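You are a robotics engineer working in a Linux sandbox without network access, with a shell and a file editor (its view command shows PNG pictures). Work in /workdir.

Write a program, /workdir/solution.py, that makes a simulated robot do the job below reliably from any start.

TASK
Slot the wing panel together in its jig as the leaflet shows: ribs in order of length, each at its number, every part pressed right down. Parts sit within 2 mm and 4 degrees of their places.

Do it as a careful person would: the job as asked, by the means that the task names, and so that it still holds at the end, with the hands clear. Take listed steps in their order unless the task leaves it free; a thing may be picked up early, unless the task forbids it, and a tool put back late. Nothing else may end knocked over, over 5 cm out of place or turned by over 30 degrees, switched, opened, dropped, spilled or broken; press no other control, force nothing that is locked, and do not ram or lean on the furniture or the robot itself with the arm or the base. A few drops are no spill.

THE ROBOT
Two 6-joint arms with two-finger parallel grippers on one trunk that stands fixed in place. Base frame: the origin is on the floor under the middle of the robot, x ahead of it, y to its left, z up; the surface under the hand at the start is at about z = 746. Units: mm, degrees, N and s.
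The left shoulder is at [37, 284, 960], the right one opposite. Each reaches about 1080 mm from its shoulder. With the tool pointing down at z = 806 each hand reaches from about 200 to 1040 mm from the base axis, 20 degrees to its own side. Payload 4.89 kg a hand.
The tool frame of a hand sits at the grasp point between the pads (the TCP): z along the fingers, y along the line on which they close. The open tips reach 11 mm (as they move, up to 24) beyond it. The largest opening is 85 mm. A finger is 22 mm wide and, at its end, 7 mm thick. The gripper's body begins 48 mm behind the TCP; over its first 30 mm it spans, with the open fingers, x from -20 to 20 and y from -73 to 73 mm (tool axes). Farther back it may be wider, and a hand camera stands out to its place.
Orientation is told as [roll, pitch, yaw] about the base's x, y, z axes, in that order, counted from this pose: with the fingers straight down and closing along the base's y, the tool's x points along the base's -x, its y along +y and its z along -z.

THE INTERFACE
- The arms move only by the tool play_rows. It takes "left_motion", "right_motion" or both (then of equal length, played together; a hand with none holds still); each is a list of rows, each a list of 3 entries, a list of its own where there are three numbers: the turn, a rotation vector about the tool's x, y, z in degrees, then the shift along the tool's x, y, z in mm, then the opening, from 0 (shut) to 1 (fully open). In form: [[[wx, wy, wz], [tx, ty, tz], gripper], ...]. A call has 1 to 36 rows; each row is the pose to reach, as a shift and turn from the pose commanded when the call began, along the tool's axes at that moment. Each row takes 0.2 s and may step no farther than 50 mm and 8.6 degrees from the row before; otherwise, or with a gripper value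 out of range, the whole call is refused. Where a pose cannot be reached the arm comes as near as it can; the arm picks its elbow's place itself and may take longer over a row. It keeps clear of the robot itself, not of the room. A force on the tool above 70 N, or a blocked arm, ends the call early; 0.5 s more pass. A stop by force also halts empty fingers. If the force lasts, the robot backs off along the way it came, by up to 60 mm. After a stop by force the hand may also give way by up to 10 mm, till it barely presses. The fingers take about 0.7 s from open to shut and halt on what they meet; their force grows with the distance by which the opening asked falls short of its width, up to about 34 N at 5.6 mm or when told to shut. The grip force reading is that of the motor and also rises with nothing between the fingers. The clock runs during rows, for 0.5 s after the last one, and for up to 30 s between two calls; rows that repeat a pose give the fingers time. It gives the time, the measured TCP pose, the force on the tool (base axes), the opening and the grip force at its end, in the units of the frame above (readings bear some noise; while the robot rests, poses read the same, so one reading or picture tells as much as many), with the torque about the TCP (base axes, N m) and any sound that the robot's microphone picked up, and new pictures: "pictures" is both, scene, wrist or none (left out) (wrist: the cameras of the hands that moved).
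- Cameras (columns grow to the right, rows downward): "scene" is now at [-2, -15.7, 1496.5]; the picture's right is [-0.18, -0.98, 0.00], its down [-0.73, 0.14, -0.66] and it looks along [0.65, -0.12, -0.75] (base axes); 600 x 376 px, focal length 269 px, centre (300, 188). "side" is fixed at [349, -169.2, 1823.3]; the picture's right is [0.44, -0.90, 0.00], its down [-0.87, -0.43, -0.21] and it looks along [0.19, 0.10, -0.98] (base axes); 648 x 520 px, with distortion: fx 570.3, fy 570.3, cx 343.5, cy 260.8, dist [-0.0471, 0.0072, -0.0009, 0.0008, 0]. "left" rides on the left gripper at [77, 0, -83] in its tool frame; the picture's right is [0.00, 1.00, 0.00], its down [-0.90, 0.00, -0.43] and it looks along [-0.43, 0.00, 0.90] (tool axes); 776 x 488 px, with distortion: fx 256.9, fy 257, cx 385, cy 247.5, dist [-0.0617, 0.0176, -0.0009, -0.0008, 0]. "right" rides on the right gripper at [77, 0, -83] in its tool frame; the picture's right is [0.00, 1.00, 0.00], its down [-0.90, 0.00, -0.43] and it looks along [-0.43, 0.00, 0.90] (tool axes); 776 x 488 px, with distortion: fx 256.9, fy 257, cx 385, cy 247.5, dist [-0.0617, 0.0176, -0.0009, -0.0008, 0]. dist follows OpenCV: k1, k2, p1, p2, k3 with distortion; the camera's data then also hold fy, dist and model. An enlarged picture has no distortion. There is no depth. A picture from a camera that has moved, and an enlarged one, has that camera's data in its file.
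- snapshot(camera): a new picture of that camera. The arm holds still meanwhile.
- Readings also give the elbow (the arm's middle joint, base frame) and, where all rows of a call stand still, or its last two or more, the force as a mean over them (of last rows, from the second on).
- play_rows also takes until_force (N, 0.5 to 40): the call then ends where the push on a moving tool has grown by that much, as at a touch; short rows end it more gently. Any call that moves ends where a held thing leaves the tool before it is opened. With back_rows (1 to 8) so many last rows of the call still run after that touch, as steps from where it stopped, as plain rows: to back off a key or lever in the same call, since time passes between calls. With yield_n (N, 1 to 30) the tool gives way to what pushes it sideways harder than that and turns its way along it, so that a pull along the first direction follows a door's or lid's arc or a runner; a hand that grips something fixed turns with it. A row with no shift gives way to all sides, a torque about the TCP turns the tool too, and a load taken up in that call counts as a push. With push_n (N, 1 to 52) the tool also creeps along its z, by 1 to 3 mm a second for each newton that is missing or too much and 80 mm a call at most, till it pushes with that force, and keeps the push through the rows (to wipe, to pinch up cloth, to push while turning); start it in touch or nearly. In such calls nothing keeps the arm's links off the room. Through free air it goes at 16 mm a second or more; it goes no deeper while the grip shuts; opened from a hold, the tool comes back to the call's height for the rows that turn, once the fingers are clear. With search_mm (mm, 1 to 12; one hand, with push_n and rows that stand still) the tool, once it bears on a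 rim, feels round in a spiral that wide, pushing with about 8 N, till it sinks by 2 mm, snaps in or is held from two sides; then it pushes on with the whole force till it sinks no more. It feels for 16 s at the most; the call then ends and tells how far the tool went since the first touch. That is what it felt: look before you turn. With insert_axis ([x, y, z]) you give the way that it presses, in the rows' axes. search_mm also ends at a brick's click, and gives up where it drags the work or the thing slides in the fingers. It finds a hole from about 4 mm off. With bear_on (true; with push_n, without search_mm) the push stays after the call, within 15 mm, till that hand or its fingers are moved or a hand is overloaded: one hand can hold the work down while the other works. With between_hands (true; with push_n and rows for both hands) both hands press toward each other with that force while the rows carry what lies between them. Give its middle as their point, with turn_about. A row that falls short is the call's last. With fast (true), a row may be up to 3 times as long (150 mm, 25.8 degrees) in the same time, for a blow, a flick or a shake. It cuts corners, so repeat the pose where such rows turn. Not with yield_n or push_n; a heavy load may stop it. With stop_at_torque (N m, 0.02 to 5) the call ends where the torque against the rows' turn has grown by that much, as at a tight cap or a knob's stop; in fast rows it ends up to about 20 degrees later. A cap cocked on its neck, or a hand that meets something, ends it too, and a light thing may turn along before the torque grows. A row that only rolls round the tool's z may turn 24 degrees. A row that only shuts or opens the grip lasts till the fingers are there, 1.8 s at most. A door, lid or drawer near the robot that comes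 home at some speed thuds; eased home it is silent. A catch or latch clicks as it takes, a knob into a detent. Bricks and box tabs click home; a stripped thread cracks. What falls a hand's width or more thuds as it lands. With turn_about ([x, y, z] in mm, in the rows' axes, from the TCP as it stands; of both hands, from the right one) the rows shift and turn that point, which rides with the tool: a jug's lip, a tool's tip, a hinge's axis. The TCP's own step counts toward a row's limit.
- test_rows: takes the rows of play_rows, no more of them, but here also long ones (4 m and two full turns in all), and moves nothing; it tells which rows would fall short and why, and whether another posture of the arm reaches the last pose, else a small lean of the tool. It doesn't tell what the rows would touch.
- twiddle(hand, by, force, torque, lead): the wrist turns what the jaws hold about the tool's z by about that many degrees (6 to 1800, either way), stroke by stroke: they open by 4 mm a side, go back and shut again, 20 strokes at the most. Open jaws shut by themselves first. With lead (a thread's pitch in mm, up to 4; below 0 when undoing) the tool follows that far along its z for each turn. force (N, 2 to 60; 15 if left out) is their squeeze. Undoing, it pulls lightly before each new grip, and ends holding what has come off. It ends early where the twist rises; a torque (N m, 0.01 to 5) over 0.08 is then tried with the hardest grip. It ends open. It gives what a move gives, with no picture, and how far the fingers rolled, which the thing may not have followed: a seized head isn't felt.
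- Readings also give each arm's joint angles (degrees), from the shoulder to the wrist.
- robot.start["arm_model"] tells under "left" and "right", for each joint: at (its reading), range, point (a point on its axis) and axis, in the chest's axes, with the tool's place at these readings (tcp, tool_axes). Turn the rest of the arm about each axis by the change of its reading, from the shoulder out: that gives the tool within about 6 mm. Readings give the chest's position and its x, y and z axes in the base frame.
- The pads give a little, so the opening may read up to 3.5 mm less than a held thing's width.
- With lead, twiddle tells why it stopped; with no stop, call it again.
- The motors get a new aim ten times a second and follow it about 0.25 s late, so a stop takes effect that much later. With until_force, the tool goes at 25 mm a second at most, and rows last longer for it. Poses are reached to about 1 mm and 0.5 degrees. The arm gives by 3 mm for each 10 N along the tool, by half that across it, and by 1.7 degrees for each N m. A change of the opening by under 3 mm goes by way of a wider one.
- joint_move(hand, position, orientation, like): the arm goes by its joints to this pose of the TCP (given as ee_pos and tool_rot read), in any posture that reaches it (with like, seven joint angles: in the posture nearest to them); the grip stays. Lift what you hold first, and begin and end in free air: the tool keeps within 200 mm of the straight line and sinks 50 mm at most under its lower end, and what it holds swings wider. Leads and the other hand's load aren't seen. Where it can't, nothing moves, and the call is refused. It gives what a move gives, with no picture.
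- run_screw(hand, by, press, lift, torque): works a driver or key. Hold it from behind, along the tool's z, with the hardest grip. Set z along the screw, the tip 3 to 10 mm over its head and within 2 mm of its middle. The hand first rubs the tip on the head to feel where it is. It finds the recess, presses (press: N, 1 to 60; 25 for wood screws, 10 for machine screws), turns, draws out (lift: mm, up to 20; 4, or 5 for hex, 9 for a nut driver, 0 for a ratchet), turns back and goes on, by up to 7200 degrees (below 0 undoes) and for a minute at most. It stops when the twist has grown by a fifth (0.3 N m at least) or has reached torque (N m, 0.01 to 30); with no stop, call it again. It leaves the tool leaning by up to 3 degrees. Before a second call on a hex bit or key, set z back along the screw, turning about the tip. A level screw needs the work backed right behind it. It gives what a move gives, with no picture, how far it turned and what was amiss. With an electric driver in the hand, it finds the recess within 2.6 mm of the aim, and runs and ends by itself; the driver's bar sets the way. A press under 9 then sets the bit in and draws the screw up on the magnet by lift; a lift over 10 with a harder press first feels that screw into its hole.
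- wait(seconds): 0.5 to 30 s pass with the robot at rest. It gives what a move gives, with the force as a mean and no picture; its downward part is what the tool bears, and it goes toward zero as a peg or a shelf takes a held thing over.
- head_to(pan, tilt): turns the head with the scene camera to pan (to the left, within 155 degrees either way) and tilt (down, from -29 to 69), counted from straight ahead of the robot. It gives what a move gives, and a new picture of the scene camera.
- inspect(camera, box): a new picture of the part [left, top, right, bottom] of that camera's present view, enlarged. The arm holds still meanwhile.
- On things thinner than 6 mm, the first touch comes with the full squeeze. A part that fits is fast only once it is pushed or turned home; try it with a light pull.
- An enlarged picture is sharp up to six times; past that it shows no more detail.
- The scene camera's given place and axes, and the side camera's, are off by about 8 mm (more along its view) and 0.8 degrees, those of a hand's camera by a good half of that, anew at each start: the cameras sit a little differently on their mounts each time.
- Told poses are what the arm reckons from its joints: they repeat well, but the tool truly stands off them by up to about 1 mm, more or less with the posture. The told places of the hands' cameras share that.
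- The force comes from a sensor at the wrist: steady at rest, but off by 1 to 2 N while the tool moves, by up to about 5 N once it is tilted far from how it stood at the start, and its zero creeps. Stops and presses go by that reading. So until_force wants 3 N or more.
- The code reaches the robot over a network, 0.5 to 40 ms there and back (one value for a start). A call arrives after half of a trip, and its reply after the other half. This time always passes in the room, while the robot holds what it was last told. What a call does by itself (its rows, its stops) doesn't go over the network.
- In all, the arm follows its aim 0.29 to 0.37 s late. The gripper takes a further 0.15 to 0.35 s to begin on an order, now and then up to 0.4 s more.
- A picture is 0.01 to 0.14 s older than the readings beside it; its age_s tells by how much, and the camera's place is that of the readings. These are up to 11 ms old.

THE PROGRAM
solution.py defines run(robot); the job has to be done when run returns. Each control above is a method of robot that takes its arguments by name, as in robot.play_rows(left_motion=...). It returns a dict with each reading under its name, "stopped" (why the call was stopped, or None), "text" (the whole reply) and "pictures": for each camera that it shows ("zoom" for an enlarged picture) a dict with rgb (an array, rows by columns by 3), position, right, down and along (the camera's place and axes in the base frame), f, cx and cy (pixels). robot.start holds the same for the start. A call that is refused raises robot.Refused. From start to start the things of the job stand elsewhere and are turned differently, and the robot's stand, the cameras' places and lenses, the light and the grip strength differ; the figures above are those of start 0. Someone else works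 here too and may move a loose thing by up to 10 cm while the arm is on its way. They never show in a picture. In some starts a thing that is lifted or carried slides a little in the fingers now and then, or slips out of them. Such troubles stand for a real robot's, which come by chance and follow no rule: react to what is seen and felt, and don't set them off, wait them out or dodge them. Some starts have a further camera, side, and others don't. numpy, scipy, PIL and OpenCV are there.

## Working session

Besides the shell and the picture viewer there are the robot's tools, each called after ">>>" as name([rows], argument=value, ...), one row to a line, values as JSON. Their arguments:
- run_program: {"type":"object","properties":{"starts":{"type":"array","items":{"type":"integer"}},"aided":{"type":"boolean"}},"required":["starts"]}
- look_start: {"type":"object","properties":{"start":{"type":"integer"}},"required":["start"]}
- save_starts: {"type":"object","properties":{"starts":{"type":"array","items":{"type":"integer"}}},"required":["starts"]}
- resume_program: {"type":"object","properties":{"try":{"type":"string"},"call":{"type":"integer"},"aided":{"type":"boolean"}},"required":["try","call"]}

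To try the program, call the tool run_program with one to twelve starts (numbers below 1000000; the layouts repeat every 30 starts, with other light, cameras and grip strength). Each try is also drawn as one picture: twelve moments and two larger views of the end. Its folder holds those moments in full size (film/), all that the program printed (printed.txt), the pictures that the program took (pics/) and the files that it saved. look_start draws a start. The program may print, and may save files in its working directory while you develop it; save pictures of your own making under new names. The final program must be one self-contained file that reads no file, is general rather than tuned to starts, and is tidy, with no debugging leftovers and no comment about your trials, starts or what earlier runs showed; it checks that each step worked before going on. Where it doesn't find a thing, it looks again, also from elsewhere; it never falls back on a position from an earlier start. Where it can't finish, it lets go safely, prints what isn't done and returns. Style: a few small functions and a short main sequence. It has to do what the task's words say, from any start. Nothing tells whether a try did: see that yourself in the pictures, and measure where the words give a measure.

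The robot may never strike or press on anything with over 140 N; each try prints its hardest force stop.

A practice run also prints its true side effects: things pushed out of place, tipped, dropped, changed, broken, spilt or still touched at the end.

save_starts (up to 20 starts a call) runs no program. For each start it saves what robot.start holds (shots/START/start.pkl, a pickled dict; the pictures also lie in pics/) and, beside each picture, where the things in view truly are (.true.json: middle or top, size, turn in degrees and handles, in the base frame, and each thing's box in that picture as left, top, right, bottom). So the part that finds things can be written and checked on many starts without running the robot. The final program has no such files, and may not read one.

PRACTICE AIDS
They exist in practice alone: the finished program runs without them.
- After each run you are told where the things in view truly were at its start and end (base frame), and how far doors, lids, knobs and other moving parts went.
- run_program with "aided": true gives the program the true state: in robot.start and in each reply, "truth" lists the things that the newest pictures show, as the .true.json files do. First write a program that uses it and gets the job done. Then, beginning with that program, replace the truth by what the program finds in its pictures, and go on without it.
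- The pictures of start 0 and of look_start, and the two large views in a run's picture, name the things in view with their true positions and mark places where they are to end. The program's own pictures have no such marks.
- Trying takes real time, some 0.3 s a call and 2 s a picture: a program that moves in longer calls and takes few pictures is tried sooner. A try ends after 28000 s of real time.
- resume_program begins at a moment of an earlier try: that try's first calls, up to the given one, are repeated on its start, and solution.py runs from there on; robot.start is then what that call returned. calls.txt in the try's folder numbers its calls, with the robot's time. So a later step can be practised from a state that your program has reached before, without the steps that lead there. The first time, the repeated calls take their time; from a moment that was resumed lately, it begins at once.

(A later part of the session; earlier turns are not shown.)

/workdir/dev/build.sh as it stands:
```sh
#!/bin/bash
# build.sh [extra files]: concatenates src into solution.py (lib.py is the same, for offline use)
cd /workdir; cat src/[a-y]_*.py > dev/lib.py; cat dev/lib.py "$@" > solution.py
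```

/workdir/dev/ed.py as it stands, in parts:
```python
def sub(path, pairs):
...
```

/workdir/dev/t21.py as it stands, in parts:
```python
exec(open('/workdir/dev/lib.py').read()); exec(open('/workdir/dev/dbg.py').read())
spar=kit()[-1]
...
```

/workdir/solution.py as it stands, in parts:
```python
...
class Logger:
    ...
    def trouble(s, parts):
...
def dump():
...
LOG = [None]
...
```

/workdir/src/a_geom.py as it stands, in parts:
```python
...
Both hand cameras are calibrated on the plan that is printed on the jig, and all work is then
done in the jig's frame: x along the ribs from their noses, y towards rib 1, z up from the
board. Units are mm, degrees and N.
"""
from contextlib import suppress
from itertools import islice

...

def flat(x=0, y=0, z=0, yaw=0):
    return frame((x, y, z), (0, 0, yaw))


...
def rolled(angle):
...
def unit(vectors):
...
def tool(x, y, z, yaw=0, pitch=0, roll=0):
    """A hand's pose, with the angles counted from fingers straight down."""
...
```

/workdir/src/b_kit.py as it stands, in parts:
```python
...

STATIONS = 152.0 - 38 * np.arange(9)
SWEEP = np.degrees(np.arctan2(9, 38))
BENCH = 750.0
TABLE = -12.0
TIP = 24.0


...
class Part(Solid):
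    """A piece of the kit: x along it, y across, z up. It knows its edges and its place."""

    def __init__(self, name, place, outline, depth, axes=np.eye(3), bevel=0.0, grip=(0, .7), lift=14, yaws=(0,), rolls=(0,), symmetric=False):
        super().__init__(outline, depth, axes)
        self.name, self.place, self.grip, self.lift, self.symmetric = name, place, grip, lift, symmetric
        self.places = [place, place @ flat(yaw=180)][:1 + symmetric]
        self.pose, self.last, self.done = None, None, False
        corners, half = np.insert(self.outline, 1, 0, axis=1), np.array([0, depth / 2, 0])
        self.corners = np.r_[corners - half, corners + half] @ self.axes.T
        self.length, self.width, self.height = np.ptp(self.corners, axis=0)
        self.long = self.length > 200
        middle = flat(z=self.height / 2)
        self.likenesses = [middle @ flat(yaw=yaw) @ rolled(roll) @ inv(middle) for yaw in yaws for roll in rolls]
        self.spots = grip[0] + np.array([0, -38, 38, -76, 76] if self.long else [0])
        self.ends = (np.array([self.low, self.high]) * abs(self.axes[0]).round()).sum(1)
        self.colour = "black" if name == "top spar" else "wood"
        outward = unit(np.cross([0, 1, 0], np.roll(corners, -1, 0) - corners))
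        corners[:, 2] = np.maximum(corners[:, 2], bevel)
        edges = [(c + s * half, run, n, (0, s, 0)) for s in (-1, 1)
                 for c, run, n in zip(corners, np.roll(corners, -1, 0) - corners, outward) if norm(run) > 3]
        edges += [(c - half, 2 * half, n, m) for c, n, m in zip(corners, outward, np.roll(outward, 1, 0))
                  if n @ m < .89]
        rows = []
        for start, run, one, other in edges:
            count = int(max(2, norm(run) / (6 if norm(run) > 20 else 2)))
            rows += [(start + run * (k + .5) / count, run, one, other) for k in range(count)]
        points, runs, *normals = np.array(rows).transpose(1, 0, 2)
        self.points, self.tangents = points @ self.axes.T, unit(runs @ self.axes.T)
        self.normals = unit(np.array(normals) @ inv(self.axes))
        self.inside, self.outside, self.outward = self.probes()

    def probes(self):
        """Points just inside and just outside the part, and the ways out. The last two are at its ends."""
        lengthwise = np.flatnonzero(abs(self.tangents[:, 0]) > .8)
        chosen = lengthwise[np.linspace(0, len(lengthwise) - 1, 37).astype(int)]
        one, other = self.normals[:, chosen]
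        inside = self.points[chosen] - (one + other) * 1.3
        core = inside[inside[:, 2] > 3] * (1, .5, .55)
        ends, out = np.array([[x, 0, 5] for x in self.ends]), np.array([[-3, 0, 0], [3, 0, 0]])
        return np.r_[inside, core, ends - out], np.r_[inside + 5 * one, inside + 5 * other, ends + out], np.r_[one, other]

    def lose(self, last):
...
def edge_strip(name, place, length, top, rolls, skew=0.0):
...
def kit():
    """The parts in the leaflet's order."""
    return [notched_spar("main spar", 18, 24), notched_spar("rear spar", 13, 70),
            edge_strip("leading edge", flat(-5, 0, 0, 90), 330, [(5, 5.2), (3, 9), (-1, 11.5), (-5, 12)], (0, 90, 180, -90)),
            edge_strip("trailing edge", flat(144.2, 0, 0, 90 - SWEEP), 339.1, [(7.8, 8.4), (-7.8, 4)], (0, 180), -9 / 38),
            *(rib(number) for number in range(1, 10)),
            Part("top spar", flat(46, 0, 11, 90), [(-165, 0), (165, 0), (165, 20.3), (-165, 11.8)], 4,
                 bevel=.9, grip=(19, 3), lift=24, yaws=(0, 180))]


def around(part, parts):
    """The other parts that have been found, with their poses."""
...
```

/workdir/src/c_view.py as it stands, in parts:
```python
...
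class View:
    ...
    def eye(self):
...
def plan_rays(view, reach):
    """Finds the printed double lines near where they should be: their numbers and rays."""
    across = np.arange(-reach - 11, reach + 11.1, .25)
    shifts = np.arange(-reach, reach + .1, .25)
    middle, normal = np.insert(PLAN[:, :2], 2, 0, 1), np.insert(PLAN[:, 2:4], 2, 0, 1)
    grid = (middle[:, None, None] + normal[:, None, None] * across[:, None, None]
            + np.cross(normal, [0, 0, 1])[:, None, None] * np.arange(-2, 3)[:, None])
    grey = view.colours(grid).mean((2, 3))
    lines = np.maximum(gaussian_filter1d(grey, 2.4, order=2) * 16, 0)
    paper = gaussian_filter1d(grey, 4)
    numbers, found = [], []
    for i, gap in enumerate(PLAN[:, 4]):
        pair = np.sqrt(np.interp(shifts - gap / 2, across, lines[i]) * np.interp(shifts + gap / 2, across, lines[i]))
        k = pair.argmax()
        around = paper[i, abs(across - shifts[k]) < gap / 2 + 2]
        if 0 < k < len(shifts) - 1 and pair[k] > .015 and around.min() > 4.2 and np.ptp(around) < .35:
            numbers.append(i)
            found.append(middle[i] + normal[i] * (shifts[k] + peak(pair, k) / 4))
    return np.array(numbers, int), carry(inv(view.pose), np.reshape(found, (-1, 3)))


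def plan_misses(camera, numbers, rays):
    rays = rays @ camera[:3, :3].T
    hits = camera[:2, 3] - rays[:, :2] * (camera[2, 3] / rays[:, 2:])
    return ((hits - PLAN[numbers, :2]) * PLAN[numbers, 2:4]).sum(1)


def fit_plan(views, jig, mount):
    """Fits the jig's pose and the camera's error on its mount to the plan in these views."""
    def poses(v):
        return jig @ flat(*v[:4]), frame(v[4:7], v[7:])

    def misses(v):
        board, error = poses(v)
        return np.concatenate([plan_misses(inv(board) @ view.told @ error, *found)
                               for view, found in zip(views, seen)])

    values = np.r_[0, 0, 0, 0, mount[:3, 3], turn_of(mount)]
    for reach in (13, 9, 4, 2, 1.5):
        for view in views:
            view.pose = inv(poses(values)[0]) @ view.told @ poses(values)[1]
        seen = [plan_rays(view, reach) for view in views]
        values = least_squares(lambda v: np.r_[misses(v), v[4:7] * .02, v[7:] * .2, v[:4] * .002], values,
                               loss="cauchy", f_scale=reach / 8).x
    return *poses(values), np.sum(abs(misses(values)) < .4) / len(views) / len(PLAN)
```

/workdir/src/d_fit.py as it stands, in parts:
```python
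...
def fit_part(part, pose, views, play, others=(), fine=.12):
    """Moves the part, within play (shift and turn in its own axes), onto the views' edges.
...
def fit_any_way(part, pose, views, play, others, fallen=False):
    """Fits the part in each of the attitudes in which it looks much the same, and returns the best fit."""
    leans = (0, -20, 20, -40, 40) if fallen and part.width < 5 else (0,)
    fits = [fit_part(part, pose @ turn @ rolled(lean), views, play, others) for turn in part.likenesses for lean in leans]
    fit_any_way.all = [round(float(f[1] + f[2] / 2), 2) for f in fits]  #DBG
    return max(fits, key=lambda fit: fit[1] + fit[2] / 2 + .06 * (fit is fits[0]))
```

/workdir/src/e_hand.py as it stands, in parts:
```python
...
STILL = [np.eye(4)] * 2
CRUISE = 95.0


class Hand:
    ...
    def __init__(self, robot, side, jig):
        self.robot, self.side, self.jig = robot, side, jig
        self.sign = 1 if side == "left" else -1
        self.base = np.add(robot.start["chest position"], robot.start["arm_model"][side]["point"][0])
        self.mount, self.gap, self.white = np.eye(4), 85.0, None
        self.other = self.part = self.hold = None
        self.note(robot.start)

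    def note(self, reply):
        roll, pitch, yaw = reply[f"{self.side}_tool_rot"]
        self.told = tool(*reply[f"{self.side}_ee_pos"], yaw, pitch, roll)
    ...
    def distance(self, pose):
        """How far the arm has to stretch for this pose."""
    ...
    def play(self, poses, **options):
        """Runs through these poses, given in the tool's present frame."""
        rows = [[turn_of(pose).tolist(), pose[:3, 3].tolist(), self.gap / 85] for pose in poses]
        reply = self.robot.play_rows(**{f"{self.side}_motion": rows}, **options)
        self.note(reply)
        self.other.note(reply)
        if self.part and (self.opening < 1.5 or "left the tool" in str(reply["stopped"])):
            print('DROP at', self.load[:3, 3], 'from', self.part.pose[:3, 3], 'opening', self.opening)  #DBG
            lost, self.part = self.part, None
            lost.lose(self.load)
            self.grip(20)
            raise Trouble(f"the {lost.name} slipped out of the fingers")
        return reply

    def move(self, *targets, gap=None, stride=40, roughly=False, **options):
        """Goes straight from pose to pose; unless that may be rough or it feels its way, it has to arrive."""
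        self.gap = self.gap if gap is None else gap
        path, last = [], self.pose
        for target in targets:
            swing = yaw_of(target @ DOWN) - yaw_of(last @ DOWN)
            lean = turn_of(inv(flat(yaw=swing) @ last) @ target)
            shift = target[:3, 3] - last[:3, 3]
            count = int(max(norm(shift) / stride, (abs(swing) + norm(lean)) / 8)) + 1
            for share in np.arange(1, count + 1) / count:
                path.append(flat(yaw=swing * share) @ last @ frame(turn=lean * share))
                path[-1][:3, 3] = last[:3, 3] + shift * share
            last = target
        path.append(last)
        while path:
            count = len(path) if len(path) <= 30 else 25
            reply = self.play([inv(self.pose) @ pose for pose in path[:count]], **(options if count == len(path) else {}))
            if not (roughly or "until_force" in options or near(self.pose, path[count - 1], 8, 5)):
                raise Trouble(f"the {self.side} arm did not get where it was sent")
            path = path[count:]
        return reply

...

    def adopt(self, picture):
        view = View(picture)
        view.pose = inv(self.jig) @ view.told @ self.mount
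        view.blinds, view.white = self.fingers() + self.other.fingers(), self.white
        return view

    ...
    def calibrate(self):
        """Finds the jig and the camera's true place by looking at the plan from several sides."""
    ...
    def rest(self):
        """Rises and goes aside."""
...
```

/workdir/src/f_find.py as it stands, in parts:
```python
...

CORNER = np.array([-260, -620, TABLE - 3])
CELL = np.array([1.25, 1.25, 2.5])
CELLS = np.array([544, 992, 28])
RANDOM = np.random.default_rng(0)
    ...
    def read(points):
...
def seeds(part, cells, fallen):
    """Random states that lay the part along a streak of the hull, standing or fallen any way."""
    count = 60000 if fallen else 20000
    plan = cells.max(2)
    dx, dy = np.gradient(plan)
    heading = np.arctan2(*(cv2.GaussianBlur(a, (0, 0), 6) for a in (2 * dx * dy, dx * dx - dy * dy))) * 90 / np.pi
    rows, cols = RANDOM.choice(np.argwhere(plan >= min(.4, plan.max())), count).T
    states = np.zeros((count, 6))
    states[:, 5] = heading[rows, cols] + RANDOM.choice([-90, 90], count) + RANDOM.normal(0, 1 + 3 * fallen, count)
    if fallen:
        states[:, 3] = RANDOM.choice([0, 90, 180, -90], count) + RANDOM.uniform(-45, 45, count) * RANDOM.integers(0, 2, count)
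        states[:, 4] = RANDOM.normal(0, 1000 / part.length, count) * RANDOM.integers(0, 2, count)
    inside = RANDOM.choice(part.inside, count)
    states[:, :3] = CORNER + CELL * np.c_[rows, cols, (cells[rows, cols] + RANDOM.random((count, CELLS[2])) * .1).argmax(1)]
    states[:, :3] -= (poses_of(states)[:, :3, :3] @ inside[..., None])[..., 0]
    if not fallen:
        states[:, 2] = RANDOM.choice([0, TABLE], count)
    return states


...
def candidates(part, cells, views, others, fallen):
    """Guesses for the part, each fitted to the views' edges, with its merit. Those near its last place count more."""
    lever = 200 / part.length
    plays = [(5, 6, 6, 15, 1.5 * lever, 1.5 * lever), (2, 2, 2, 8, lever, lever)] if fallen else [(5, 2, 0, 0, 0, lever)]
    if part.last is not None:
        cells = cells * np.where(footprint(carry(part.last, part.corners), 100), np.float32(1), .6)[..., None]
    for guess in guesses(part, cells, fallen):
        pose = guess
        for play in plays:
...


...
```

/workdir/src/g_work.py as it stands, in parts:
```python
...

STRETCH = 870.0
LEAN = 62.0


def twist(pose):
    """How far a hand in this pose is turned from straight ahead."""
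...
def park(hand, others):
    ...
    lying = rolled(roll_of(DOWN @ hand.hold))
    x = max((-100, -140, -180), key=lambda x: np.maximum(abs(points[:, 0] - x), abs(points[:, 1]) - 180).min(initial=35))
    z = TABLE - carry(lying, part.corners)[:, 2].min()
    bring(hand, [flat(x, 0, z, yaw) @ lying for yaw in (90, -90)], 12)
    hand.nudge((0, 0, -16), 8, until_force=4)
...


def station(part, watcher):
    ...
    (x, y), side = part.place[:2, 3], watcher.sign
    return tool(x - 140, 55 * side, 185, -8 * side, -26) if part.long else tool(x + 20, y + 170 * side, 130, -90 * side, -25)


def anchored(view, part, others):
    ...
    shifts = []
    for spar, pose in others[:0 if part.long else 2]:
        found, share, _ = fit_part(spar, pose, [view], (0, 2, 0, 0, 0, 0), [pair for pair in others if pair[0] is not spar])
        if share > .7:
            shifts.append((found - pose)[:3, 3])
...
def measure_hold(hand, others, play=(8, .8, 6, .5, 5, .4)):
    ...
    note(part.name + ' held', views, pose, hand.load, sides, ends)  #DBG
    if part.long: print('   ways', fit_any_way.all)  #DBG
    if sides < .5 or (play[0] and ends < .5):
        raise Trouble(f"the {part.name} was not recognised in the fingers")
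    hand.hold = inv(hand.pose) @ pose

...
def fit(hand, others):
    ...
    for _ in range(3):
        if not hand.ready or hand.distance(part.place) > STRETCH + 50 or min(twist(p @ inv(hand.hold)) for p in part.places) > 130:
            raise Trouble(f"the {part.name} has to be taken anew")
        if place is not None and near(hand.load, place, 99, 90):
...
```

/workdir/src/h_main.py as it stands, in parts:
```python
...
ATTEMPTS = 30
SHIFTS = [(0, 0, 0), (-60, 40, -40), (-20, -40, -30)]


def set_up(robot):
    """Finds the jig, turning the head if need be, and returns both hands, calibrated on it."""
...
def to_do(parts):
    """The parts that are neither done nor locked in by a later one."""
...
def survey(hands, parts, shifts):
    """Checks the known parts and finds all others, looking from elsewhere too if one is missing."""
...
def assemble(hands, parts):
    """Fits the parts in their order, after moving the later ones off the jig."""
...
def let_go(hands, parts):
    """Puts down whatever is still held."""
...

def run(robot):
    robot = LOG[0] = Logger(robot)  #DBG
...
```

```bash
cd /workdir; cp -r src /tmp/src_before_tidy; cat > /tmp/e2.py <<'EOF'
import sys; sys.path.insert(0,'/workdir/dev')
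from ed import sub
S='/workdir/src/'
sub(S+'a_geom.py', [
('''done in the jig's frame: x along the ribs from their noses, y towards rib 1, z up from the
board. Units are mm, degrees and N.
''','''done in the jig's frame: x along the ribs from their noses, y towards rib 1, z up from the
board. The parts are found by their colours and shapes, and each is looked at before it is
taken, in the fingers and once it is down. After any trouble the bench is looked over anew.
Units are mm, degrees and N; poses are 4 x 4 matrices.
'''),
('''def flat(x=0, y=0, z=0, yaw=0):
''','''def flat(x=0, y=0, z=0, yaw=0):
'''),
])
sub(S+'b_kit.py', [
('''STATIONS = 152.0 - 38 * np.arange(9)
SWEEP = np.degrees(np.arctan2(9, 38))
BENCH = 750.0
TABLE = -12.0
TIP = 24.0
''','''STATIONS = 152.0 - 38 * np.arange(9)  # y of ribs 1 to 9
SWEEP = np.degrees(np.arctan2(9, 38))  # of the trailing edge
BENCH = 750.0  # rough height of the board over the floor
TABLE = -12.0  # the table under the board
TIP = 24.0  # shut fingertips beyond the TCP
'''),
('''    """A piece of the kit: x along it, y across, z up. It knows its edges and its place."""

    def __init__(self, name, place, outline, depth, axes=np.eye(3), bevel=0.0, grip=(0, .7), lift=14, yaws=(0,), rolls=(0,), symmetric=False):
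''','''    """A piece of the kit: x along it, y across, z up.

    grip is where the fingertips go (x, z), lift the height from which it is lowered into its
    place, and yaws and rolls are the turns after which it looks much the same.
    """

    def __init__(self, name, place, outline, depth, axes=np.eye(3), bevel=0.0, grip=(0, .7), lift=14,
                 yaws=(0,), rolls=(0,), symmetric=False):
'''),
('''        self.colour = "black" if name == "top spar" else "wood"
        outward = unit(np.cross([0, 1, 0], np.roll(corners, -1, 0) - corners))
''','''        self.colour = "black" if name == "top spar" else "wood"
        self.points, self.tangents, self.normals = self.edges(corners, half, bevel)
        self.inside, self.outside, self.outward = self.probes()

    def edges(self, corners, half, bevel):
        """Points along the part's edges, their directions, and the normals of the two faces that meet there."""
        outward = unit(np.cross([0, 1, 0], np.roll(corners, -1, 0) - corners))
'''),
('''        self.points, self.tangents = points @ self.axes.T, unit(runs @ self.axes.T)
        self.normals = unit(np.array(normals) @ inv(self.axes))
        self.inside, self.outside, self.outward = self.probes()
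''','''        return points @ self.axes.T, unit(runs @ self.axes.T), unit(np.array(normals) @ inv(self.axes))
'''),
('''        return np.r_[inside, core, ends - out], np.r_[inside + 5 * one, inside + 5 * other, ends + out], np.r_[one, other]
''','''        outside = np.r_[inside + 5 * one, inside + 5 * other, ends + out]
        return np.r_[inside, core, ends - out], outside, np.r_[one, other]
'''),
('''            edge_strip("leading edge", flat(-5, 0, 0, 90), 330, [(5, 5.2), (3, 9), (-1, 11.5), (-5, 12)], (0, 90, 180, -90)),
            edge_strip("trailing edge", flat(144.2, 0, 0, 90 - SWEEP), 339.1, [(7.8, 8.4), (-7.8, 4)], (0, 180), -9 / 38),
''','''            edge_strip("leading edge", flat(-5, 0, 0, 90), 330,
                       [(5, 5.2), (3, 9), (-1, 11.5), (-5, 12)], (0, 90, 180, -90)),
            edge_strip("trailing edge", flat(144.2, 0, 0, 90 - SWEEP), 339.1,
                       [(7.8, 8.4), (-7.8, 4)], (0, 180), skew=-9 / 38),
'''),
])
sub(S+'c_view.py', [
('''        around = paper[i, abs(across - shifts[k]) < gap / 2 + 2]
        if 0 < k < len(shifts) - 1 and pair[k] > .015 and around.min() > 4.2 and np.ptp(around) < .35:
''','''        ground = paper[i, abs(across - shifts[k]) < gap / 2 + 2]
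        if 0 < k < len(shifts) - 1 and pair[k] > .015 and ground.min() > 4.2 and np.ptp(ground) < .35:
'''),
('''def plan_misses(camera, numbers, rays):
''','''def plan_misses(camera, numbers, rays):
    """By how much these rays miss their lines on the plan."""
'''),
('''    """Fits the jig's pose and the camera's error on its mount to the plan in these views."""
''','''    """The jig's pose, the camera's error on its mount, and the share of the plan that bears them out."""
'''),
])
sub(S+'d_fit.py', [
('''    fits = [fit_part(part, pose @ turn @ rolled(lean), views, play, others) for turn in part.likenesses for lean in leans]
''','''    fits = [fit_part(part, pose @ turn @ rolled(lean), views, play, others)
            for turn in part.likenesses for lean in leans]
'''),
])
sub(S+'e_hand.py', [
('''CRUISE = 95.0
''','''CRUISE = 95.0  # the TCP's height for crossing the bench
'''),
('''        self.note(robot.start)

    def note(self, reply):
''','''        self.update(robot.start)

    def update(self, reply):
'''),
('''        self.note(reply)
        self.other.note(reply)
''','''        self.update(reply)
        self.other.update(reply)
'''),
('''            reply = self.play([inv(self.pose) @ pose for pose in path[:count]], **(options if count == len(path) else {}))
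''','''            rows = [inv(self.pose) @ pose for pose in path[:count]]
            reply = self.play(rows, **(options if count == len(path) else {}))
'''),
('''    def adopt(self, picture):
''','''    def adopt(self, picture):
        """The view for a picture of this hand's camera."""
'''),
])
sub(S+'f_find.py', [
('''CORNER = np.array([-260, -620, TABLE - 3])
''','''CORNER = np.array([-260, -620, TABLE - 3])  # of the grid of cells over the bench
'''),
('''        states[:, 3] = RANDOM.choice([0, 90, 180, -90], count) + RANDOM.uniform(-45, 45, count) * RANDOM.integers(0, 2, count)
''','''        states[:, 3] = RANDOM.choice([0, 90, 180, -90], count)
        states[:, 3] += RANDOM.uniform(-45, 45, count) * RANDOM.integers(0, 2, count)
'''),
('''    states[:, :3] = CORNER + CELL * np.c_[rows, cols, (cells[rows, cols] + RANDOM.random((count, CELLS[2])) * .1).argmax(1)]
''','''    layers = (cells[rows, cols] + RANDOM.random((count, CELLS[2])) * .1).argmax(1)
    states[:, :3] = CORNER + CELL * np.c_[rows, cols, layers]
'''),
('''    plays = [(5, 6, 6, 15, 1.5 * lever, 1.5 * lever), (2, 2, 2, 8, lever, lever)] if fallen else [(5, 2, 0, 0, 0, lever)]
''','''    plays = [(5, 2, 0, 0, 0, lever)]
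    if fallen:
        plays = [(5, 6, 6, 15, 1.5 * lever, 1.5 * lever), (2, 2, 2, 8, lever, lever)]
'''),
])
sub(S+'g_work.py', [
('''STRETCH = 870.0
LEAN = 62.0
''','''STRETCH = 870.0  # how far an arm reaches with ease
LEAN = 62.0  # a part that leans more than this counts as lying
'''),
('''    x = max((-100, -140, -180), key=lambda x: np.maximum(abs(points[:, 0] - x), abs(points[:, 1]) - 180).min(initial=35))
''','''    x = max((-100, -140, -180),
            key=lambda x: np.maximum(abs(points[:, 0] - x), abs(points[:, 1]) - 180).min(initial=35))
'''),
('''    return tool(x - 140, 55 * side, 185, -8 * side, -26) if part.long else tool(x + 20, y + 170 * side, 130, -90 * side, -25)
''','''    if part.long:
        return tool(x - 140, 55 * side, 185, -8 * side, -26)
    return tool(x + 20, y + 170 * side, 130, -90 * side, -25)
'''),
('''        found, share, _ = fit_part(spar, pose, [view], (0, 2, 0, 0, 0, 0), [pair for pair in others if pair[0] is not spar])
''','''        rest = [pair for pair in others if pair[0] is not spar]
        found, share, _ = fit_part(spar, pose, [view], (0, 2, 0, 0, 0, 0), rest)
'''),
('''        if not hand.ready or hand.distance(part.place) > STRETCH + 50 or min(twist(p @ inv(hand.hold)) for p in part.places) > 130:
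''','''        awkward = min(twist(pose @ inv(hand.hold)) for pose in part.places) > 130
        if awkward or not hand.ready or hand.distance(part.place) > STRETCH + 50:
'''),
])
sub(S+'h_main.py', [
('''SHIFTS = [(0, 0, 0), (-60, 40, -40), (-20, -40, -30)]
''','''SHIFTS = [(0, 0, 0), (-60, 40, -40), (-20, -40, -30)]  # of the lookouts, to see the bench from elsewhere
'''),
(('def run(robot):', None),
'''def finish(robot, hands, parts):
    """Takes the empty hands clear and tells what is not done."""
    with suppress(Trouble, robot.Refused):
        let_go(hands, parts)
    for hand in hands:
        with suppress(Trouble, robot.Refused):
            hand.rest()
    missing = [part.name for part in parts if not part.done]
    print("Not in place: " + ", ".join(missing) if missing else "The wing panel is together.")


def run(robot):
    robot = LOG[0] = Logger(robot)  #DBG
    parts, hands = kit(), ()
    for attempt in range(ATTEMPTS):
        try:
            hands = hands or set_up(robot)
            let_go(hands, parts)
            for hand in reversed(hands):
                if hand.white is None:
                    hand.calibrate()
            survey(hands, parts, np.roll(SHIFTS, -attempt, 0)[:2])
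            if not to_do(parts):
                break
            assemble(hands, parts)
        except (Trouble, robot.Refused) as trouble:
            print(f"Looking again: {trouble}")
            if robot.trouble(parts): break  #DBG
    finish(robot, hands, parts)
    dump()  #DBG
'''),
])
EOF
python /tmp/e2.py
cat > dev/final.sh <<'EOF'
#!/bin/bash
# final.sh: builds the tidy solution.py (no debug lines)
cd /workdir
python - <<'PY'
import glob,re
parts=[''.join(l for l in open(f) if '#DBG' not in l).strip('\n') for f in sorted(glob.glob('src/[a-y]_*.py'))]
open('solution.py','w').write('\n\n\n'.join(parts)+'\n')
PY
EOF
chmod +x dev/final.sh; dev/final.sh; wc solution.py; awk 'length>120' solution.py
cat > dev/lint.py <<'EOF'
import ast,builtins,symtable,re
src=open('/workdir/solution.py').read(); t=ast.parse(src)
top=symtable.symtable(src,'s','exec'); G={s.get_name() for s in top.get_symbols() if s.is_assigned() or s.is_imported() or s.is_namespace()}
used=set()
def walk(tb):
    for s in tb.get_symbols():
        n=s.get_name()
        if s.is_referenced(): used.add(n)
        if s.is_global() and s.is_referenced() and n not in G and not hasattr(builtins,n): print('undefined',n,tb.get_name())
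        if tb.get_type()=='function' and s.is_local() and not s.is_referenced() and not s.is_free() and n!='_' and not any(n in [x.get_name() for x in c.get_symbols()] for c in tb.get_children()): print('unused local',n,tb.get_name())
    for c in tb.get_children(): walk(c)
walk(top); print('unused globals',G-used)
attrs={n.attr for n in ast.walk(t) if isinstance(n,ast.Attribute) and isinstance(n.ctx,ast.Load)}
st={n.attr for n in ast.walk(t) if isinstance(n,ast.Attribute) and isinstance(n.ctx,ast.Store)}
meth={f.name for c in t.body if isinstance(c,ast.ClassDef) for f in c.body if isinstance(f,ast.FunctionDef)}
print('unused attrs',(st|meth)-attrs)
print(sorted(((f.end_lineno-f.lineno+1,f.name) for f in ast.walk(t) if isinstance(f,ast.FunctionDef)),reverse=True)[:12])
print(sum(isinstance(f,ast.FunctionDef) for f in ast.walk(t)),'functions')
EOF
python dev/lint.py; python -c "
import solution as s, sys, numpy as np
import importlib.util
src=''.join(open(f).read() for f in sorted(__import__('glob').glob('/tmp/src_before_tidy/*.py')))
old={}; exec(src,old)
for a,b in zip(s.kit(),old['kit']()):
    for k in ('points','tangents','normals','inside','outside','outward','corners'): assert np.allclose(getattr(a,k),getattr(b,k)),k
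print('same kit')"; rm -rf __pycache__
```

```text
 1208  7621 56913 solution.py
unused local .0 genexpr
unused local rolls __init__
unused local middle __init__
unused local half edges
unused local start edges
unused local one edges
unused local other edges
unused local .0 genexpr
unused local part around
unused local across printed_plan
unused local board misses
unused local error misses
unused local .0 genexpr
unused local others fit_part
unused local blur fit_part
unused local .0 genexpr
unused local .0 genexpr
unused local .0 genexpr
unused local side genexpr
unused local .0 genexpr
unused local rows genexpr
unused local pose fit_any_way
unused local views fit_any_way
unused local play fit_any_way
unused local others fit_any_way
unused local leans fit_any_way
unused local .0 genexpr
unused local .0 genexpr
unused local views find_parts
unused local shortest find_parts
unused local edges __init__
unused local .0 genexpr
unused local .0 genexpr
unused local .0 genexpr
unused local .0 genexpr
unused local .0 genexpr
unused local hands look_around
unused local shift look_around
unused local .0 genexpr
unused local .0 genexpr
unused globals set()
unused attrs set()
[(42, 'fit_part'), (22, 'seat'), (22, 'move'), (21, 'hull'), (21, 'guesses'), (20, 'spot_board'), (20, 'seeds'), (20, 'hand_over'), (19, 'plan_rays'), (19, 'fit'), (18, 'fit_plan'), (17, 'calibrate')]
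113 functions
same kit
```

```bash
cd /workdir; dev/final.sh; cp solution.py dev/final1.py; dev/build.sh dev/dbg.py dev/x2.py; python -c "import ast;ast.parse(open('solution.py').read())"
```

```text
(no output)
```

>>> run_program(starts=[41], aided=true)

```text
start 41: the program ran to its end; ended at 758 s after 357 calls; force stops 0; side effects: wg upper is still touched; picture: runs/034_start41/film.png
truly, at the start (base frame, mm): wing rib middle [609.0, 363.0, 766.0], turned -90.0 degrees; wing rib middle [591.0, 336.0, 764.0], turned -90.0 degrees; wing rib middle [622.0, 309.0, 767.0], turned -90.0 degrees; wing rib middle [600.0, 282.0, 765.0], turned -90.0 degrees; wing rib middle [586.0, 255.0, 763.0], turned -90.0 degrees; wing rib middle [613.0, 228.0, 766.0], turned -90.0 degrees; wing rib middle [595.0, 201.0, 764.0], turned -90.0 degrees; wing rib middle [618.0, 174.0, 767.0], turned -90.0 degrees; wing rib middle [604.0, 147.0, 765.0], turned -90.0 degrees; main spar middle [660.0, -312.0, 761.0], turned 0.0 degrees; rear spar middle [552.0, -151.0, 758.0], turned -22.0 degrees; top spar middle [660.0, -374.0, 762.0], turned 0.0 degrees; leading edge strip middle [660.0, -407.0, 758.0], turned 0.0 degrees; trailing edge strip middle [660.0, -446.0, 756.0], turned 0.0 degrees; yellow video plug middle [679.0, 445.0, 746.0], turned -90.0 degrees; yellow video lead middle [586.0, 469.0, 743.0]
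truly, at the end (base frame, mm): wing rib middle [609.0, 363.0, 766.0], turned -90.0 degrees; wing rib middle [591.0, 336.0, 764.0], turned -90.0 degrees; wing rib middle [622.0, 309.0, 767.0], turned -90.0 degrees; wing rib middle [600.0, 282.0, 765.0], turned -90.0 degrees; wing rib middle [586.0, 255.0, 763.0], turned -90.0 degrees; wing rib middle [613.0, 228.0, 766.0], turned -90.0 degrees; wing rib middle [595.0, 201.0, 764.0], turned -90.0 degrees; wing rib middle [618.0, 174.0, 767.0], turned -90.0 degrees; wing rib middle [604.0, 147.0, 765.0], turned -90.0 degrees; main spar middle [660.0, -312.0, 761.0], turned 0.0 degrees; rear spar middle [552.0, -152.0, 758.0], turned -23.0 degrees; top spar middle [586.0, -79.0, 797.0], turned -90.0 degrees; leading edge strip middle [660.0, -407.0, 758.0], turned 0.0 degrees; trailing edge strip middle [660.0, -446.0, 756.0], turned 0.0 degrees; leaflet middle [888.0, -62.0, 873.0], turned -93.0 degrees
```

```bash
cd /workdir; grep -v '^ *$' runs/034_start41/printed.txt | cut -c1-200
```

```text
right cal [538.9  -80.68 752.32] 0.07 [-1.27  0.5  -1.77] [-0.23 -0.01 -0.17] 0.79
left cal [539.86 -80.58 752.01] 0.05 [-1.18  0.65  1.87] [-0.23  0.2   0.01] 0.8
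true [([660.0, -374.0, 762.0], 0.0, 0)]
  28    96 top spar look          [ 0.    0.46  0.    0.    0.   -0.01] 0.97 1.00
  29    98 top spar look          [ 0.    0.11  0.    0.    0.   -0.  ] 0.98 1.00
  30   100 top spar reach         [-0.94  0.41  0.02 -0.2  -0.1  -0.03] 7.82 4.00 19.00
  36   110 top spar held          [-0.5   0.61 -0.45 -0.35 -0.22 -0.04] 0.97 0.80
   ways [1.37, 1.15]
true [([586.0, -81.0, 797.0], -90.0, 0)]
  54   140 main spar check        [-0.21 -0.14  0.6   0.2   0.16  0.02] 0.74 0.71
  54   140 rear spar check        [-0.34  0.48  0.28  5.63 -0.64  0.31] 0.53 0.43
  54   140 leading edge check     [-0.13  0.42  0.35  2.26 -0.08 -0.02] 0.69 0.75
  54   140 trailing edge check    [ 0.19 -0.2   1.   -1.89 -0.06 -0.02] 0.69 0.63
  54   140 rib 1 check            [ 0.06 -0.42  0.25 -0.39 -0.04  0.04] 0.90 0.70
  54   140 rib 2 check            [-0.02 -0.45  0.29 -0.88 -0.13  0.03] 0.88 0.72
  54   140 rib 3 check            [ 0.01 -0.3   0.34 -0.27 -0.03  0.04] 0.94 0.90
  54   140 rib 4 check            [-0.09 -0.38  0.53 -0.   -0.05  0.  ] 0.93 0.82
  54   140 rib 5 check            [-0.07 -0.32  0.46 -0.41 -0.15 -0.02] 0.85 0.78
  54   140 rib 6 check            [-0.09 -0.29  0.49  0.   -0.09 -0.  ] 0.87 0.75
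  54   140 rib 7 check            [-0.06 -0.2   0.6   0.   -0.11  0.  ] 0.88 0.80
  54   140 rib 8 check            [-0.05 -0.49  0.99 -0.12  0.03 -0.  ] 0.86 0.73
  54   140 rib 9 check            [ 0.   -0.34  1.   -0.   -0.13  0.14] 0.78 0.76
  56   164 top spar glance        [  0.28  -2.15  -0.28 -21.15  -0.14  -0.4 ] 1.00 0.91
  FOUND top spar 2.06 [-104.31    0.22    7.12] [-107.76    4.14   91.25] [-109.9     0.8   -12.32] (85, [740.0, 774.0])
true [([429.0, -80.0, 757.0], -87.0, 85)]
   ways [1.02, 1.18, 1.12, 0.77, 1.28, 0.74, 0.68, 0.78, 0.99, 0.81]
  61   174 top spar look          [ 0.51  3.41  1.43 25.34 -0.14  0.78] 0.89 0.83
  63   177 top spar foot          [-0.  0.  0.  0. -0.  0.] 19.20 7.68
  64   179 top spar look          [-0.    0.    0.12  0.    0.    0.  ] 1.00 1.00
  65   180 top spar reach         [ 0.15  0.91  0.24 -0.08  0.13  0.22] 3.50 18.80 88.00
the top spar has to be taken anew
  86   219 main spar check        [ 0.   -0.2   0.46 -0.2   0.16  0.03] 0.71 0.75
  86   219 rear spar check        [ 0.25 -0.48  0.26 -1.01  0.1  -0.18] 0.77 0.77
  86   219 leading edge check     [-0.31  0.52  0.35  2.99 -0.02 -0.02] 0.69 0.74
  86   219 trailing edge check    [-0.06 -0.2   1.   -1.49 -0.07 -0.01] 0.69 0.74
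  86   219 rib 1 check            [ 0.09 -0.18  0.12 -0.2  -0.14  0.04] 0.92 0.68
  86   219 rib 2 check            [ 0.   -0.45  0.28 -1.07 -0.12  0.06] 0.91 0.75
  86   219 rib 3 check            [ 0.   -0.26  0.34 -0.39 -0.04  0.04] 0.93 0.85
  86   219 rib 4 check            [-0.04 -0.26  0.26 -0.2  -0.12 -0.05] 0.94 0.82
  86   219 rib 5 check            [-0.06 -0.06  0.52  0.   -0.08 -0.05] 0.83 0.78
  86   219 rib 6 check            [ 0.   -0.35  0.55 -0.32 -0.14  0.  ] 0.88 0.70
  86   219 rib 7 check            [ 0.    0.    0.55  0.32 -0.    0.  ] 0.85 0.82
  86   219 rib 8 check            [-0.   -0.51  0.9  -0.48 -0.1  -0.06] 0.87 0.74
  86   219 rib 9 check            [-0.09 -0.06  0.8   0.6  -0.07  0.07] 0.82 0.71
  86   219 top spar check         [ 0.4  -1.3   0.17 -4.71 -0.02  0.26] 0.86 0.80
true [([350.0, -81.0, 742.0], 90.0, 90)]
   ways [1.5, 1.46, 1.5, 1.47, 0.83, 0.97, 0.77, 0.99, 0.97, 0.98]
  90   229 top spar look          [ 2.48 -4.42  1.21 -1.46 -0.04  0.04] 1.00 1.00
  92   232 top spar foot          [0. 0. 0. 0. 0. 0.] -0.10 10.29
  93   234 top spar look          [ 0.    0.02 -0.12  0.    0.    0.  ] 1.00 1.00
  94   236 top spar reach         [-0.67 -0.04 -5.19 -0.2   0.03 -0.13] 3.50 18.76 88.00
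 101   250 top spar held          [ 0.    2.21  0.79 -3.47  0.84  0.04] 0.98 0.00
   ways [0.98, 0.82]
 103   254 top spar handover      [-0.16 -0.33  0.55 -0.03  0.05  0.08]
 112   273 top spar held          [-1.01  0.26 -1.61 -0.3  -0.16 -0.23] 0.98 0.80
   ways [1.38, 1.12]
true [([585.0, -83.0, 795.0], -90.0, 0)]
 130   303 main spar check        [0.   0.   0.46 0.   0.1  0.04] 0.72 0.76
 130   303 rear spar check        [-0.25  0.43 -0.19  2.92 -0.72  0.09] 0.54 0.42
 130   303 leading edge check     [-0.29  0.31  0.31  2.62 -0.07 -0.03] 0.71 0.76
 130   303 trailing edge check    [ 0.   -0.29  0.88 -1.21 -0.05  0.  ] 0.71 0.66
 130   303 rib 1 check            [ 0.   -0.16  0.46 -0.27 -0.02  0.06] 0.91 0.73
 130   303 rib 2 check            [-0.06 -0.3   0.4  -1.15 -0.23  0.04] 0.90 0.77
 130   303 rib 3 check            [-0.07 -0.04  0.52 -0.2  -0.03  0.  ] 0.92 0.82
 130   303 rib 4 check            [-0.2  -0.2   0.46 -0.   -0.12 -0.  ] 0.93 0.82
 130   303 rib 5 check            [-0.12 -0.05  0.6  -0.41 -0.2  -0.05] 0.82 0.81
 130   303 rib 6 check            [-0.12 -0.21  0.81 -0.2  -0.1  -0.1 ] 0.86 0.74
 130   303 rib 7 check            [-0.06  0.12  0.74  0.2  -0.11 -0.06] 0.85 0.86
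 130   303 rib 8 check            [-0.15 -0.42  1.17 -0.29 -0.19  0.03] 0.86 0.81
 130   303 rib 9 check            [-0.21  0.02  1.05  0.44  0.11  0.11] 0.81 0.75
 132   325 top spar glance        [  0.62   1.01   0.63 -21.45  -0.05  -0.27] 0.98 1.00
  FOUND top spar 1.79 [-133.22  -56.6     3.86] [-109.14   -4.59   30.82] [-137.96  -48.16  -13.32] (94, [739.0, 773.0])
true [([401.0, -129.0, 756.0], -149.0, 94)]
   ways [1.4, 1.4, 1.39, 0.74, 1.42, 1.02, 1.01, 1.01, 1.09, 0.92]
 137   335 top spar look          [-1.22  6.03  0.64 15.23 -0.03 -0.09] 0.90 0.95
 139   338 top spar foot          [0. 0. 0. 0. 0. 0.] 12.00 4.15
 140   340 top spar look          [ 0.    0.01 -1.44  0.    0.   -0.  ] 0.92 1.00
 141   342 top spar reach         [-0.14 -0.04 -0.13  0.   -0.37  0.04] 3.50 18.66 88.00
the top spar has to be taken anew
 162   377 main spar check        [-0.15 -0.11  0.46  0.    0.17  0.02] 0.71 0.70
 162   377 rear spar check        [ 0.42 -0.94  0.2  -0.6   0.06 -0.65] 0.80 0.71
 162   377 leading edge check     [-0.15  0.4   0.32  2.6  -0.08 -0.02] 0.69 0.78
 162   377 trailing edge check    [ 0.15 -0.34  0.94 -2.52 -0.   -0.  ] 0.63 0.76
 162   377 rib 1 check            [ 0.19 -0.24  0.44 -0.32 -0.06  0.06] 0.92 0.72
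 162   377 rib 2 check            [ 0.06 -0.32  0.4  -1.   -0.21  0.04] 0.89 0.79
 162   377 rib 3 check            [ 0.09 -0.12  0.46 -0.2  -0.04  0.  ] 0.92 0.80
 162   377 rib 4 check            [ 0.05 -0.28  0.62 -0.   -0.06  0.02] 0.93 0.84
 162   377 rib 5 check            [ 0.06 -0.15  0.58 -0.44 -0.15 -0.05] 0.86 0.79
 162   377 rib 6 check            [ 0.09 -0.41  0.8  -0.51 -0.14 -0.  ] 0.86 0.74
 162   377 rib 7 check            [ 0.06  0.11  0.74  0.44 -0.06 -0.04] 0.86 0.87
 162   377 rib 8 check            [ 0.06 -0.45  1.14 -0.29 -0.06  0.  ] 0.85 0.82
 162   377 rib 9 check            [-0.06 -0.06  0.94  0.53  0.14 -0.03] 0.83 0.73
 162   377 top spar check         [-0.26  1.58  0.58  6.34  0.68  0.18] 0.66 0.75
true [([349.0, -80.0, 742.0], -91.0, 90)]
   ways [1.49, 1.48, 1.47, 1.4, 1.33, 1.16, 0.94, 0.92, 1.05, 0.93]
 166   387 top spar look          [ 1.09  2.86  1.39 -2.68  0.71 -0.05] 0.99 1.00
 168   390 top spar foot          [ 0.  0.  0. -0.  0. -0.] -0.10 16.79
 169   392 top spar look          [ 0.   -0.02 -1.07 -0.    0.   -0.  ] 1.00 1.00
 170   394 top spar reach         [-0.42 -0.6  -4.28 -0.3   0.12  0.16] 3.50 18.77 88.00
 177   409 top spar held          [ 0.01 -2.29 -0.08  6.29  0.86  0.28] 0.98 0.00
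   ways [0.98, 0.85]
 179   412 top spar handover      [-0.8  -0.52  0.22 -0.15  0.08 -0.27]
 188   430 top spar held          [-1.08 -0.84 -0.82  0.35 -0.31  0.14] 0.98 1.00
   ways [1.48, 1.12]
true [([586.0, -83.0, 797.0], -90.0, 0)]
 207   463 main spar check        [-0.09 -0.04  0.4   0.2   0.12  0.03] 0.74 0.72
 207   463 rear spar check        [ 0.55 -1.    0.26 -0.6   0.08 -0.67] 0.81 0.52
 207   463 leading edge check     [-0.25  0.36  0.15  2.31 -0.04 -0.02] 0.68 0.68
 207   463 trailing edge check    [ 0.02 -0.23  0.8  -1.66 -0.04  0.  ] 0.66 0.59
 207   463 rib 1 check            [ 0.18 -0.21  0.08 -0.35 -0.09  0.07] 0.88 0.70
 207   463 rib 2 check            [ 0.04 -0.3   0.2  -0.88 -0.17  0.02] 0.88 0.72
 207   463 rib 3 check            [ 0.09 -0.12  0.32 -0.2   0.04  0.04] 0.93 0.84
 207   463 rib 4 check            [ 0.   -0.28  0.5  -0.15 -0.    0.02] 0.95 0.84
 207   463 rib 5 check            [-0.05 -0.21  0.4  -0.48 -0.2  -0.02] 0.85 0.74
 207   463 rib 6 check            [ 0.06 -0.08  0.45  0.08 -0.03  0.05] 0.86 0.74
 207   463 rib 7 check            [ 0.04  0.    0.55  0.2   0.   -0.02] 0.89 0.81
 207   463 rib 8 check            [ 0.02 -0.35  0.97 -0.2   0.04  0.  ] 0.87 0.80
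 207   463 rib 9 check            [-0.02  0.06  0.8   0.8  -0.1  -0.  ] 0.81 0.77
  FOUND top spar 2.09 [-148.37   19.34  -12.  ] [  0.     0.   100.49] [-147.88   19.85  -12.32] (3, [740.0, 760.0])
true [([391.0, -61.0, 750.0], -80.0, 3)]
   ways [1.49, 0.89, 1.18, 1.13, 1.07, 1.41, 1.04, 1.03, 1.03, 1.08]
 211   476 top spar look          [ 0.43 -0.31  0.29 -2.86 -0.08 -0.05] 0.99 1.00
 212   479 top spar look          [ 0.    0.17 -0.   -0.    0.    0.  ] 0.95 1.00
 213   481 top spar reach         [ 0.03 -0.25 -2.75  0.   -0.39 -0.01] 3.50 4.91 88.00
 220   495 top spar held          [-0.01 -0.23 -0.07  4.18 -0.05 -0.03] 0.99 1.00
   ways [1.49, 1.24]
 222   498 top spar handover      [-0.23 -0.37  0.26 -0.33  0.32  0.02]
the right arm did not get where it was sent
 247   546 main spar check        [ 0.06 -0.09  0.45  0.    0.12 -0.  ] 0.72 0.75
 247   546 rear spar check        [ 0.92 -0.91  0.38 -1.08  0.04 -0.83] 0.81 0.82
 247   546 leading edge check     [-0.37  0.3   0.14  2.23 -0.04 -0.02] 0.67 0.70
 247   546 trailing edge check    [-0.19 -0.19  0.73 -1.18 -0.04  0.  ] 0.74 0.85
 247   546 rib 1 check            [ 0.01 -0.18  0.24 -0.39 -0.26  0.04] 0.90 0.65
 247   546 rib 2 check            [ 0.04 -0.24  0.3  -1.   -0.11  0.04] 0.90 0.69
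 247   546 rib 3 check            [ 0.   -0.06  0.49 -0.2  -0.    0.04] 0.94 0.79
 247   546 rib 4 check            [-0.15 -0.32  0.6  -0.39 -0.14 -0.  ] 0.92 0.80
 247   546 rib 5 check            [-0.06 -0.12  0.46 -0.51 -0.2  -0.03] 0.85 0.74
 247   546 rib 6 check            [-0.   -0.06  0.72 -0.   -0.3  -0.16] 0.84 0.67
 247   546 rib 7 check            [-0.06  0.06  0.68  0.   -0.11  0.  ] 0.89 0.74
 247   546 rib 8 check            [-0.09 -0.28  1.14 -0.16 -0.08 -0.02] 0.86 0.78
 247   546 rib 9 check            [-0.15  0.1   1.16  0.8  -0.29 -0.02] 0.81 0.71
 247   546 top spar check         [-1.03  0.18 -0.54  1.48  0.39 -0.23] 0.60 0.65
true [([365.0, -80.0, 742.0], 91.0, 90)]
   ways [1.39, 1.38, 1.41, 0.8, 1.39, 0.87, 0.89, 0.79, 0.87, 0.71]
 251   557 top spar look          [-1.95  0.2   0.05  8.58  0.44 -0.09] 0.94 0.90
 253   564 top spar foot          [-0.  0.  0.  0.  0. -0.] 19.10 14.36
 254   570 top spar look          [ 0.   -0.03  0.12 -0.   -0.   -0.  ] 0.96 1.00
 255   571 top spar reach         [ 0.09 -0.5  -1.03  0.2   0.18 -0.17] 3.50 18.83 88.00
the top spar has to be taken anew
 275   599 main spar check        [-0.07 -0.36  0.3  -0.5   0.18  0.01] 0.70 0.71
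 275   599 rear spar check        [ 0.92 -0.87  0.1  -0.6   0.06 -0.82] 0.80 0.79
 275   599 leading edge check     [-0.19  0.55  0.2   2.43 -0.07 -0.03] 0.68 0.70
 275   599 trailing edge check    [ 0.08 -0.14  0.97 -2.12 -0.07 -0.02] 0.67 0.61
 275   599 rib 1 check            [ 0.04 -0.25  0.4  -0.24  0.02  0.08] 0.93 0.77
 275   599 rib 2 check            [ 0.   -0.29  0.4  -0.8  -0.11  0.  ] 0.90 0.73
 275   599 rib 3 check            [ 0.   -0.15  0.44 -0.2  -0.    0.04] 0.92 0.85
 275   599 rib 4 check            [ 0.06 -0.24  0.57  0.    0.03 -0.  ] 0.94 0.83
 275   599 rib 5 check            [-0.   -0.15  0.55 -0.29 -0.18 -0.08] 0.82 0.80
 275   599 rib 6 check            [-0.   -0.38  0.74 -0.39 -0.12 -0.04] 0.85 0.79
 275   599 rib 7 check            [ 0.02 -0.    0.72  0.27 -0.02 -0.04] 0.87 0.81
 275   599 rib 8 check            [-0.   -0.55  1.08 -0.65 -0.06  0.  ] 0.86 0.82
 275   599 rib 9 check            [-0.18 -0.02  1.13  0.72 -0.3   0.1 ] 0.78 0.74
 275   599 top spar check         [ 0.77 -0.9   1.83 -6.16  0.28 -0.35] 0.89 0.72
true [([348.0, -82.0, 742.0], 91.0, 90)]
   ways [1.5, 1.49, 1.5, 1.38, 1.07, 1.0, 0.95, 1.1, 0.95, 1.03]
 279   610 top spar look          [ 0.79 -0.79  2.2  -1.53  0.71  0.26] 1.00 1.00
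 281   617 top spar foot          [-0.  0.  0.  0. -0.  0.] 0.00 14.36
 282   619 top spar look          [ 0.   -0.05  0.4   0.   -0.    0.  ] 0.98 1.00
 283   620 top spar reach         [-0.39  0.19 -0.78 -0.1  -0.04  0.19] 3.50 18.80 88.00
the top spar has to be taken anew
 303   649 main spar check        [-0.06 -0.26  0.26  0.    0.14  0.  ] 0.72 0.70
 303   649 rear spar check        [ 0.89 -0.95  0.06 -0.71  0.03 -0.82] 0.81 0.79
 303   649 leading edge check     [-0.25  0.55  0.    2.43 -0.06 -0.03] 0.71 0.75
 303   649 trailing edge check    [ 0.02 -0.03  0.6  -1.58 -0.06 -0.01] 0.69 0.72
 303   649 rib 1 check            [ 0.   -0.08  0.06 -0.15 -0.04  0.04] 0.92 0.75
 303   649 rib 2 check            [-0.02 -0.44  0.11 -1.16 -0.17  0.08] 0.91 0.73
 303   649 rib 3 check            [ 0.   -0.12  0.15 -0.2  -0.    0.04] 0.94 0.86
 303   649 rib 4 check            [ 0.   -0.2   0.46 -0.    0.1   0.05] 0.94 0.85
 303   649 rib 5 check            [-0.04 -0.16  0.32 -0.35 -0.2  -0.05] 0.83 0.80
 303   649 rib 6 check            [-0.06 -0.32  0.39 -0.48 -0.02  0.02] 0.85 0.82
 303   649 rib 7 check            [ 0.   0.   0.4  0.2 -0.   0. ] 0.87 0.79
 303   649 rib 8 check            [-0.12 -0.45  0.88 -0.48  0.14  0.06] 0.88 0.75
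 303   649 rib 9 check            [-0.02 -0.05  0.87  0.53 -0.31  0.07] 0.80 0.74
 303   649 top spar check         [-0.23 -0.98  1.46 -6.73  0.36 -0.35] 0.77 0.75
true [([348.0, -80.0, 742.0], 90.0, 90)]
   ways [1.49, 1.47, 1.48, 1.38, 1.05, 1.07, 0.99, 1.06, 0.8, 1.03]
 307   659 top spar look          [ 0.43 -2.33  2.6  -1.38  0.57 -0.39] 0.98 1.00
 309   666 top spar foot          [-0.  0.  0.  0.  0.  0.] -0.10 13.93
 310   668 top spar look          [ 0.  -0.  -0.4  0.   0.   0. ] 1.00 1.00
 311   670 top spar reach         [-0.17  0.33 -3.16  0.1   0.08  0.1 ] 3.50 18.75 88.00
the top spar has to be taken anew
 331   703 main spar check        [-0.15 -0.14  0.46 -0.12  0.17  0.04] 0.72 0.77
 331   703 rear spar check        [ 0.86 -0.8   0.15 -0.48  0.07 -0.82] 0.81 0.78
 331   703 leading edge check     [-0.19  0.4   0.26  2.4  -0.08 -0.02] 0.69 0.76
 331   703 trailing edge check    [ 0.09 -0.25  0.98 -1.69 -0.08 -0.02] 0.65 0.85
 331   703 rib 1 check            [-0.13 -0.35  0.54 -0.45 -0.05  0.03] 0.91 0.72
 331   703 rib 2 check            [-0.25 -0.32  0.46 -1.   -0.03  0.  ] 0.90 0.75
 331   703 rib 3 check            [-0.13 -0.06  0.6   0.    0.   -0.  ] 0.93 0.82
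 331   703 rib 4 check            [-0.09 -0.4   1.    0.    0.17  0.05] 0.95 0.81
 331   703 rib 5 check            [-0.21 -0.1   0.56 -0.27 -0.03 -0.12] 0.84 0.74
 331   703 rib 6 check            [-0.21 -0.35  0.86 -0.32 -0.05  0.  ] 0.85 0.75
 331   703 rib 7 check            [-0.19  0.05  0.8   0.29  0.05  0.  ] 0.86 0.76
 331   703 rib 8 check            [-0.21 -0.54  1.26 -0.41 -0.    0.  ] 0.89 0.79
 331   703 rib 9 check            [-0.21  0.12  1.19  1.   -0.23  0.  ] 0.78 0.69
 331   703 top spar check         [-1.12 -0.64 -1.16  5.58  0.27  0.21] 0.74 0.72
true [([370.0, -81.0, 742.0], -90.0, 90)]
   ways [1.42, 1.38, 1.47, 1.39, 0.92, 1.09, 0.83, 0.97, 0.84, 0.92]
 335   714 top spar look          [-0.83 -0.79 -0.06  0.1  -0.06 -1.06] 0.94 0.95
 337   717 top spar foot          [ 0. -0.  0. -0. -0.  0.] -0.20 14.92
 338   719 top spar look          [-0.    0.02 -0.44 -0.   -0.    0.  ] 0.95 1.00
 339   721 top spar reach         [ 0.59  0.11 -3.24  0.   -0.14  0.15] 3.50 18.76 88.00
 346   736 top spar held          [ 0.01  0.01  0.85 -3.64  0.89  1.06] 0.91 0.36
   ways [1.09, 1.07]
 348   740 top spar handover      [-0.03  0.27 -0.2  -0.04  0.01 -0.09]
 357   758 top spar held          [ 0.67 -0.56 -0.03 -0.35 -0.47 -0.04] 0.95 0.93
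   ways [1.41, 1.2]
true [([586.0, -79.0, 797.0], -90.0, 1)]
real 1046 in calls with/without pictures [(135, 210), (222, 701)]
```

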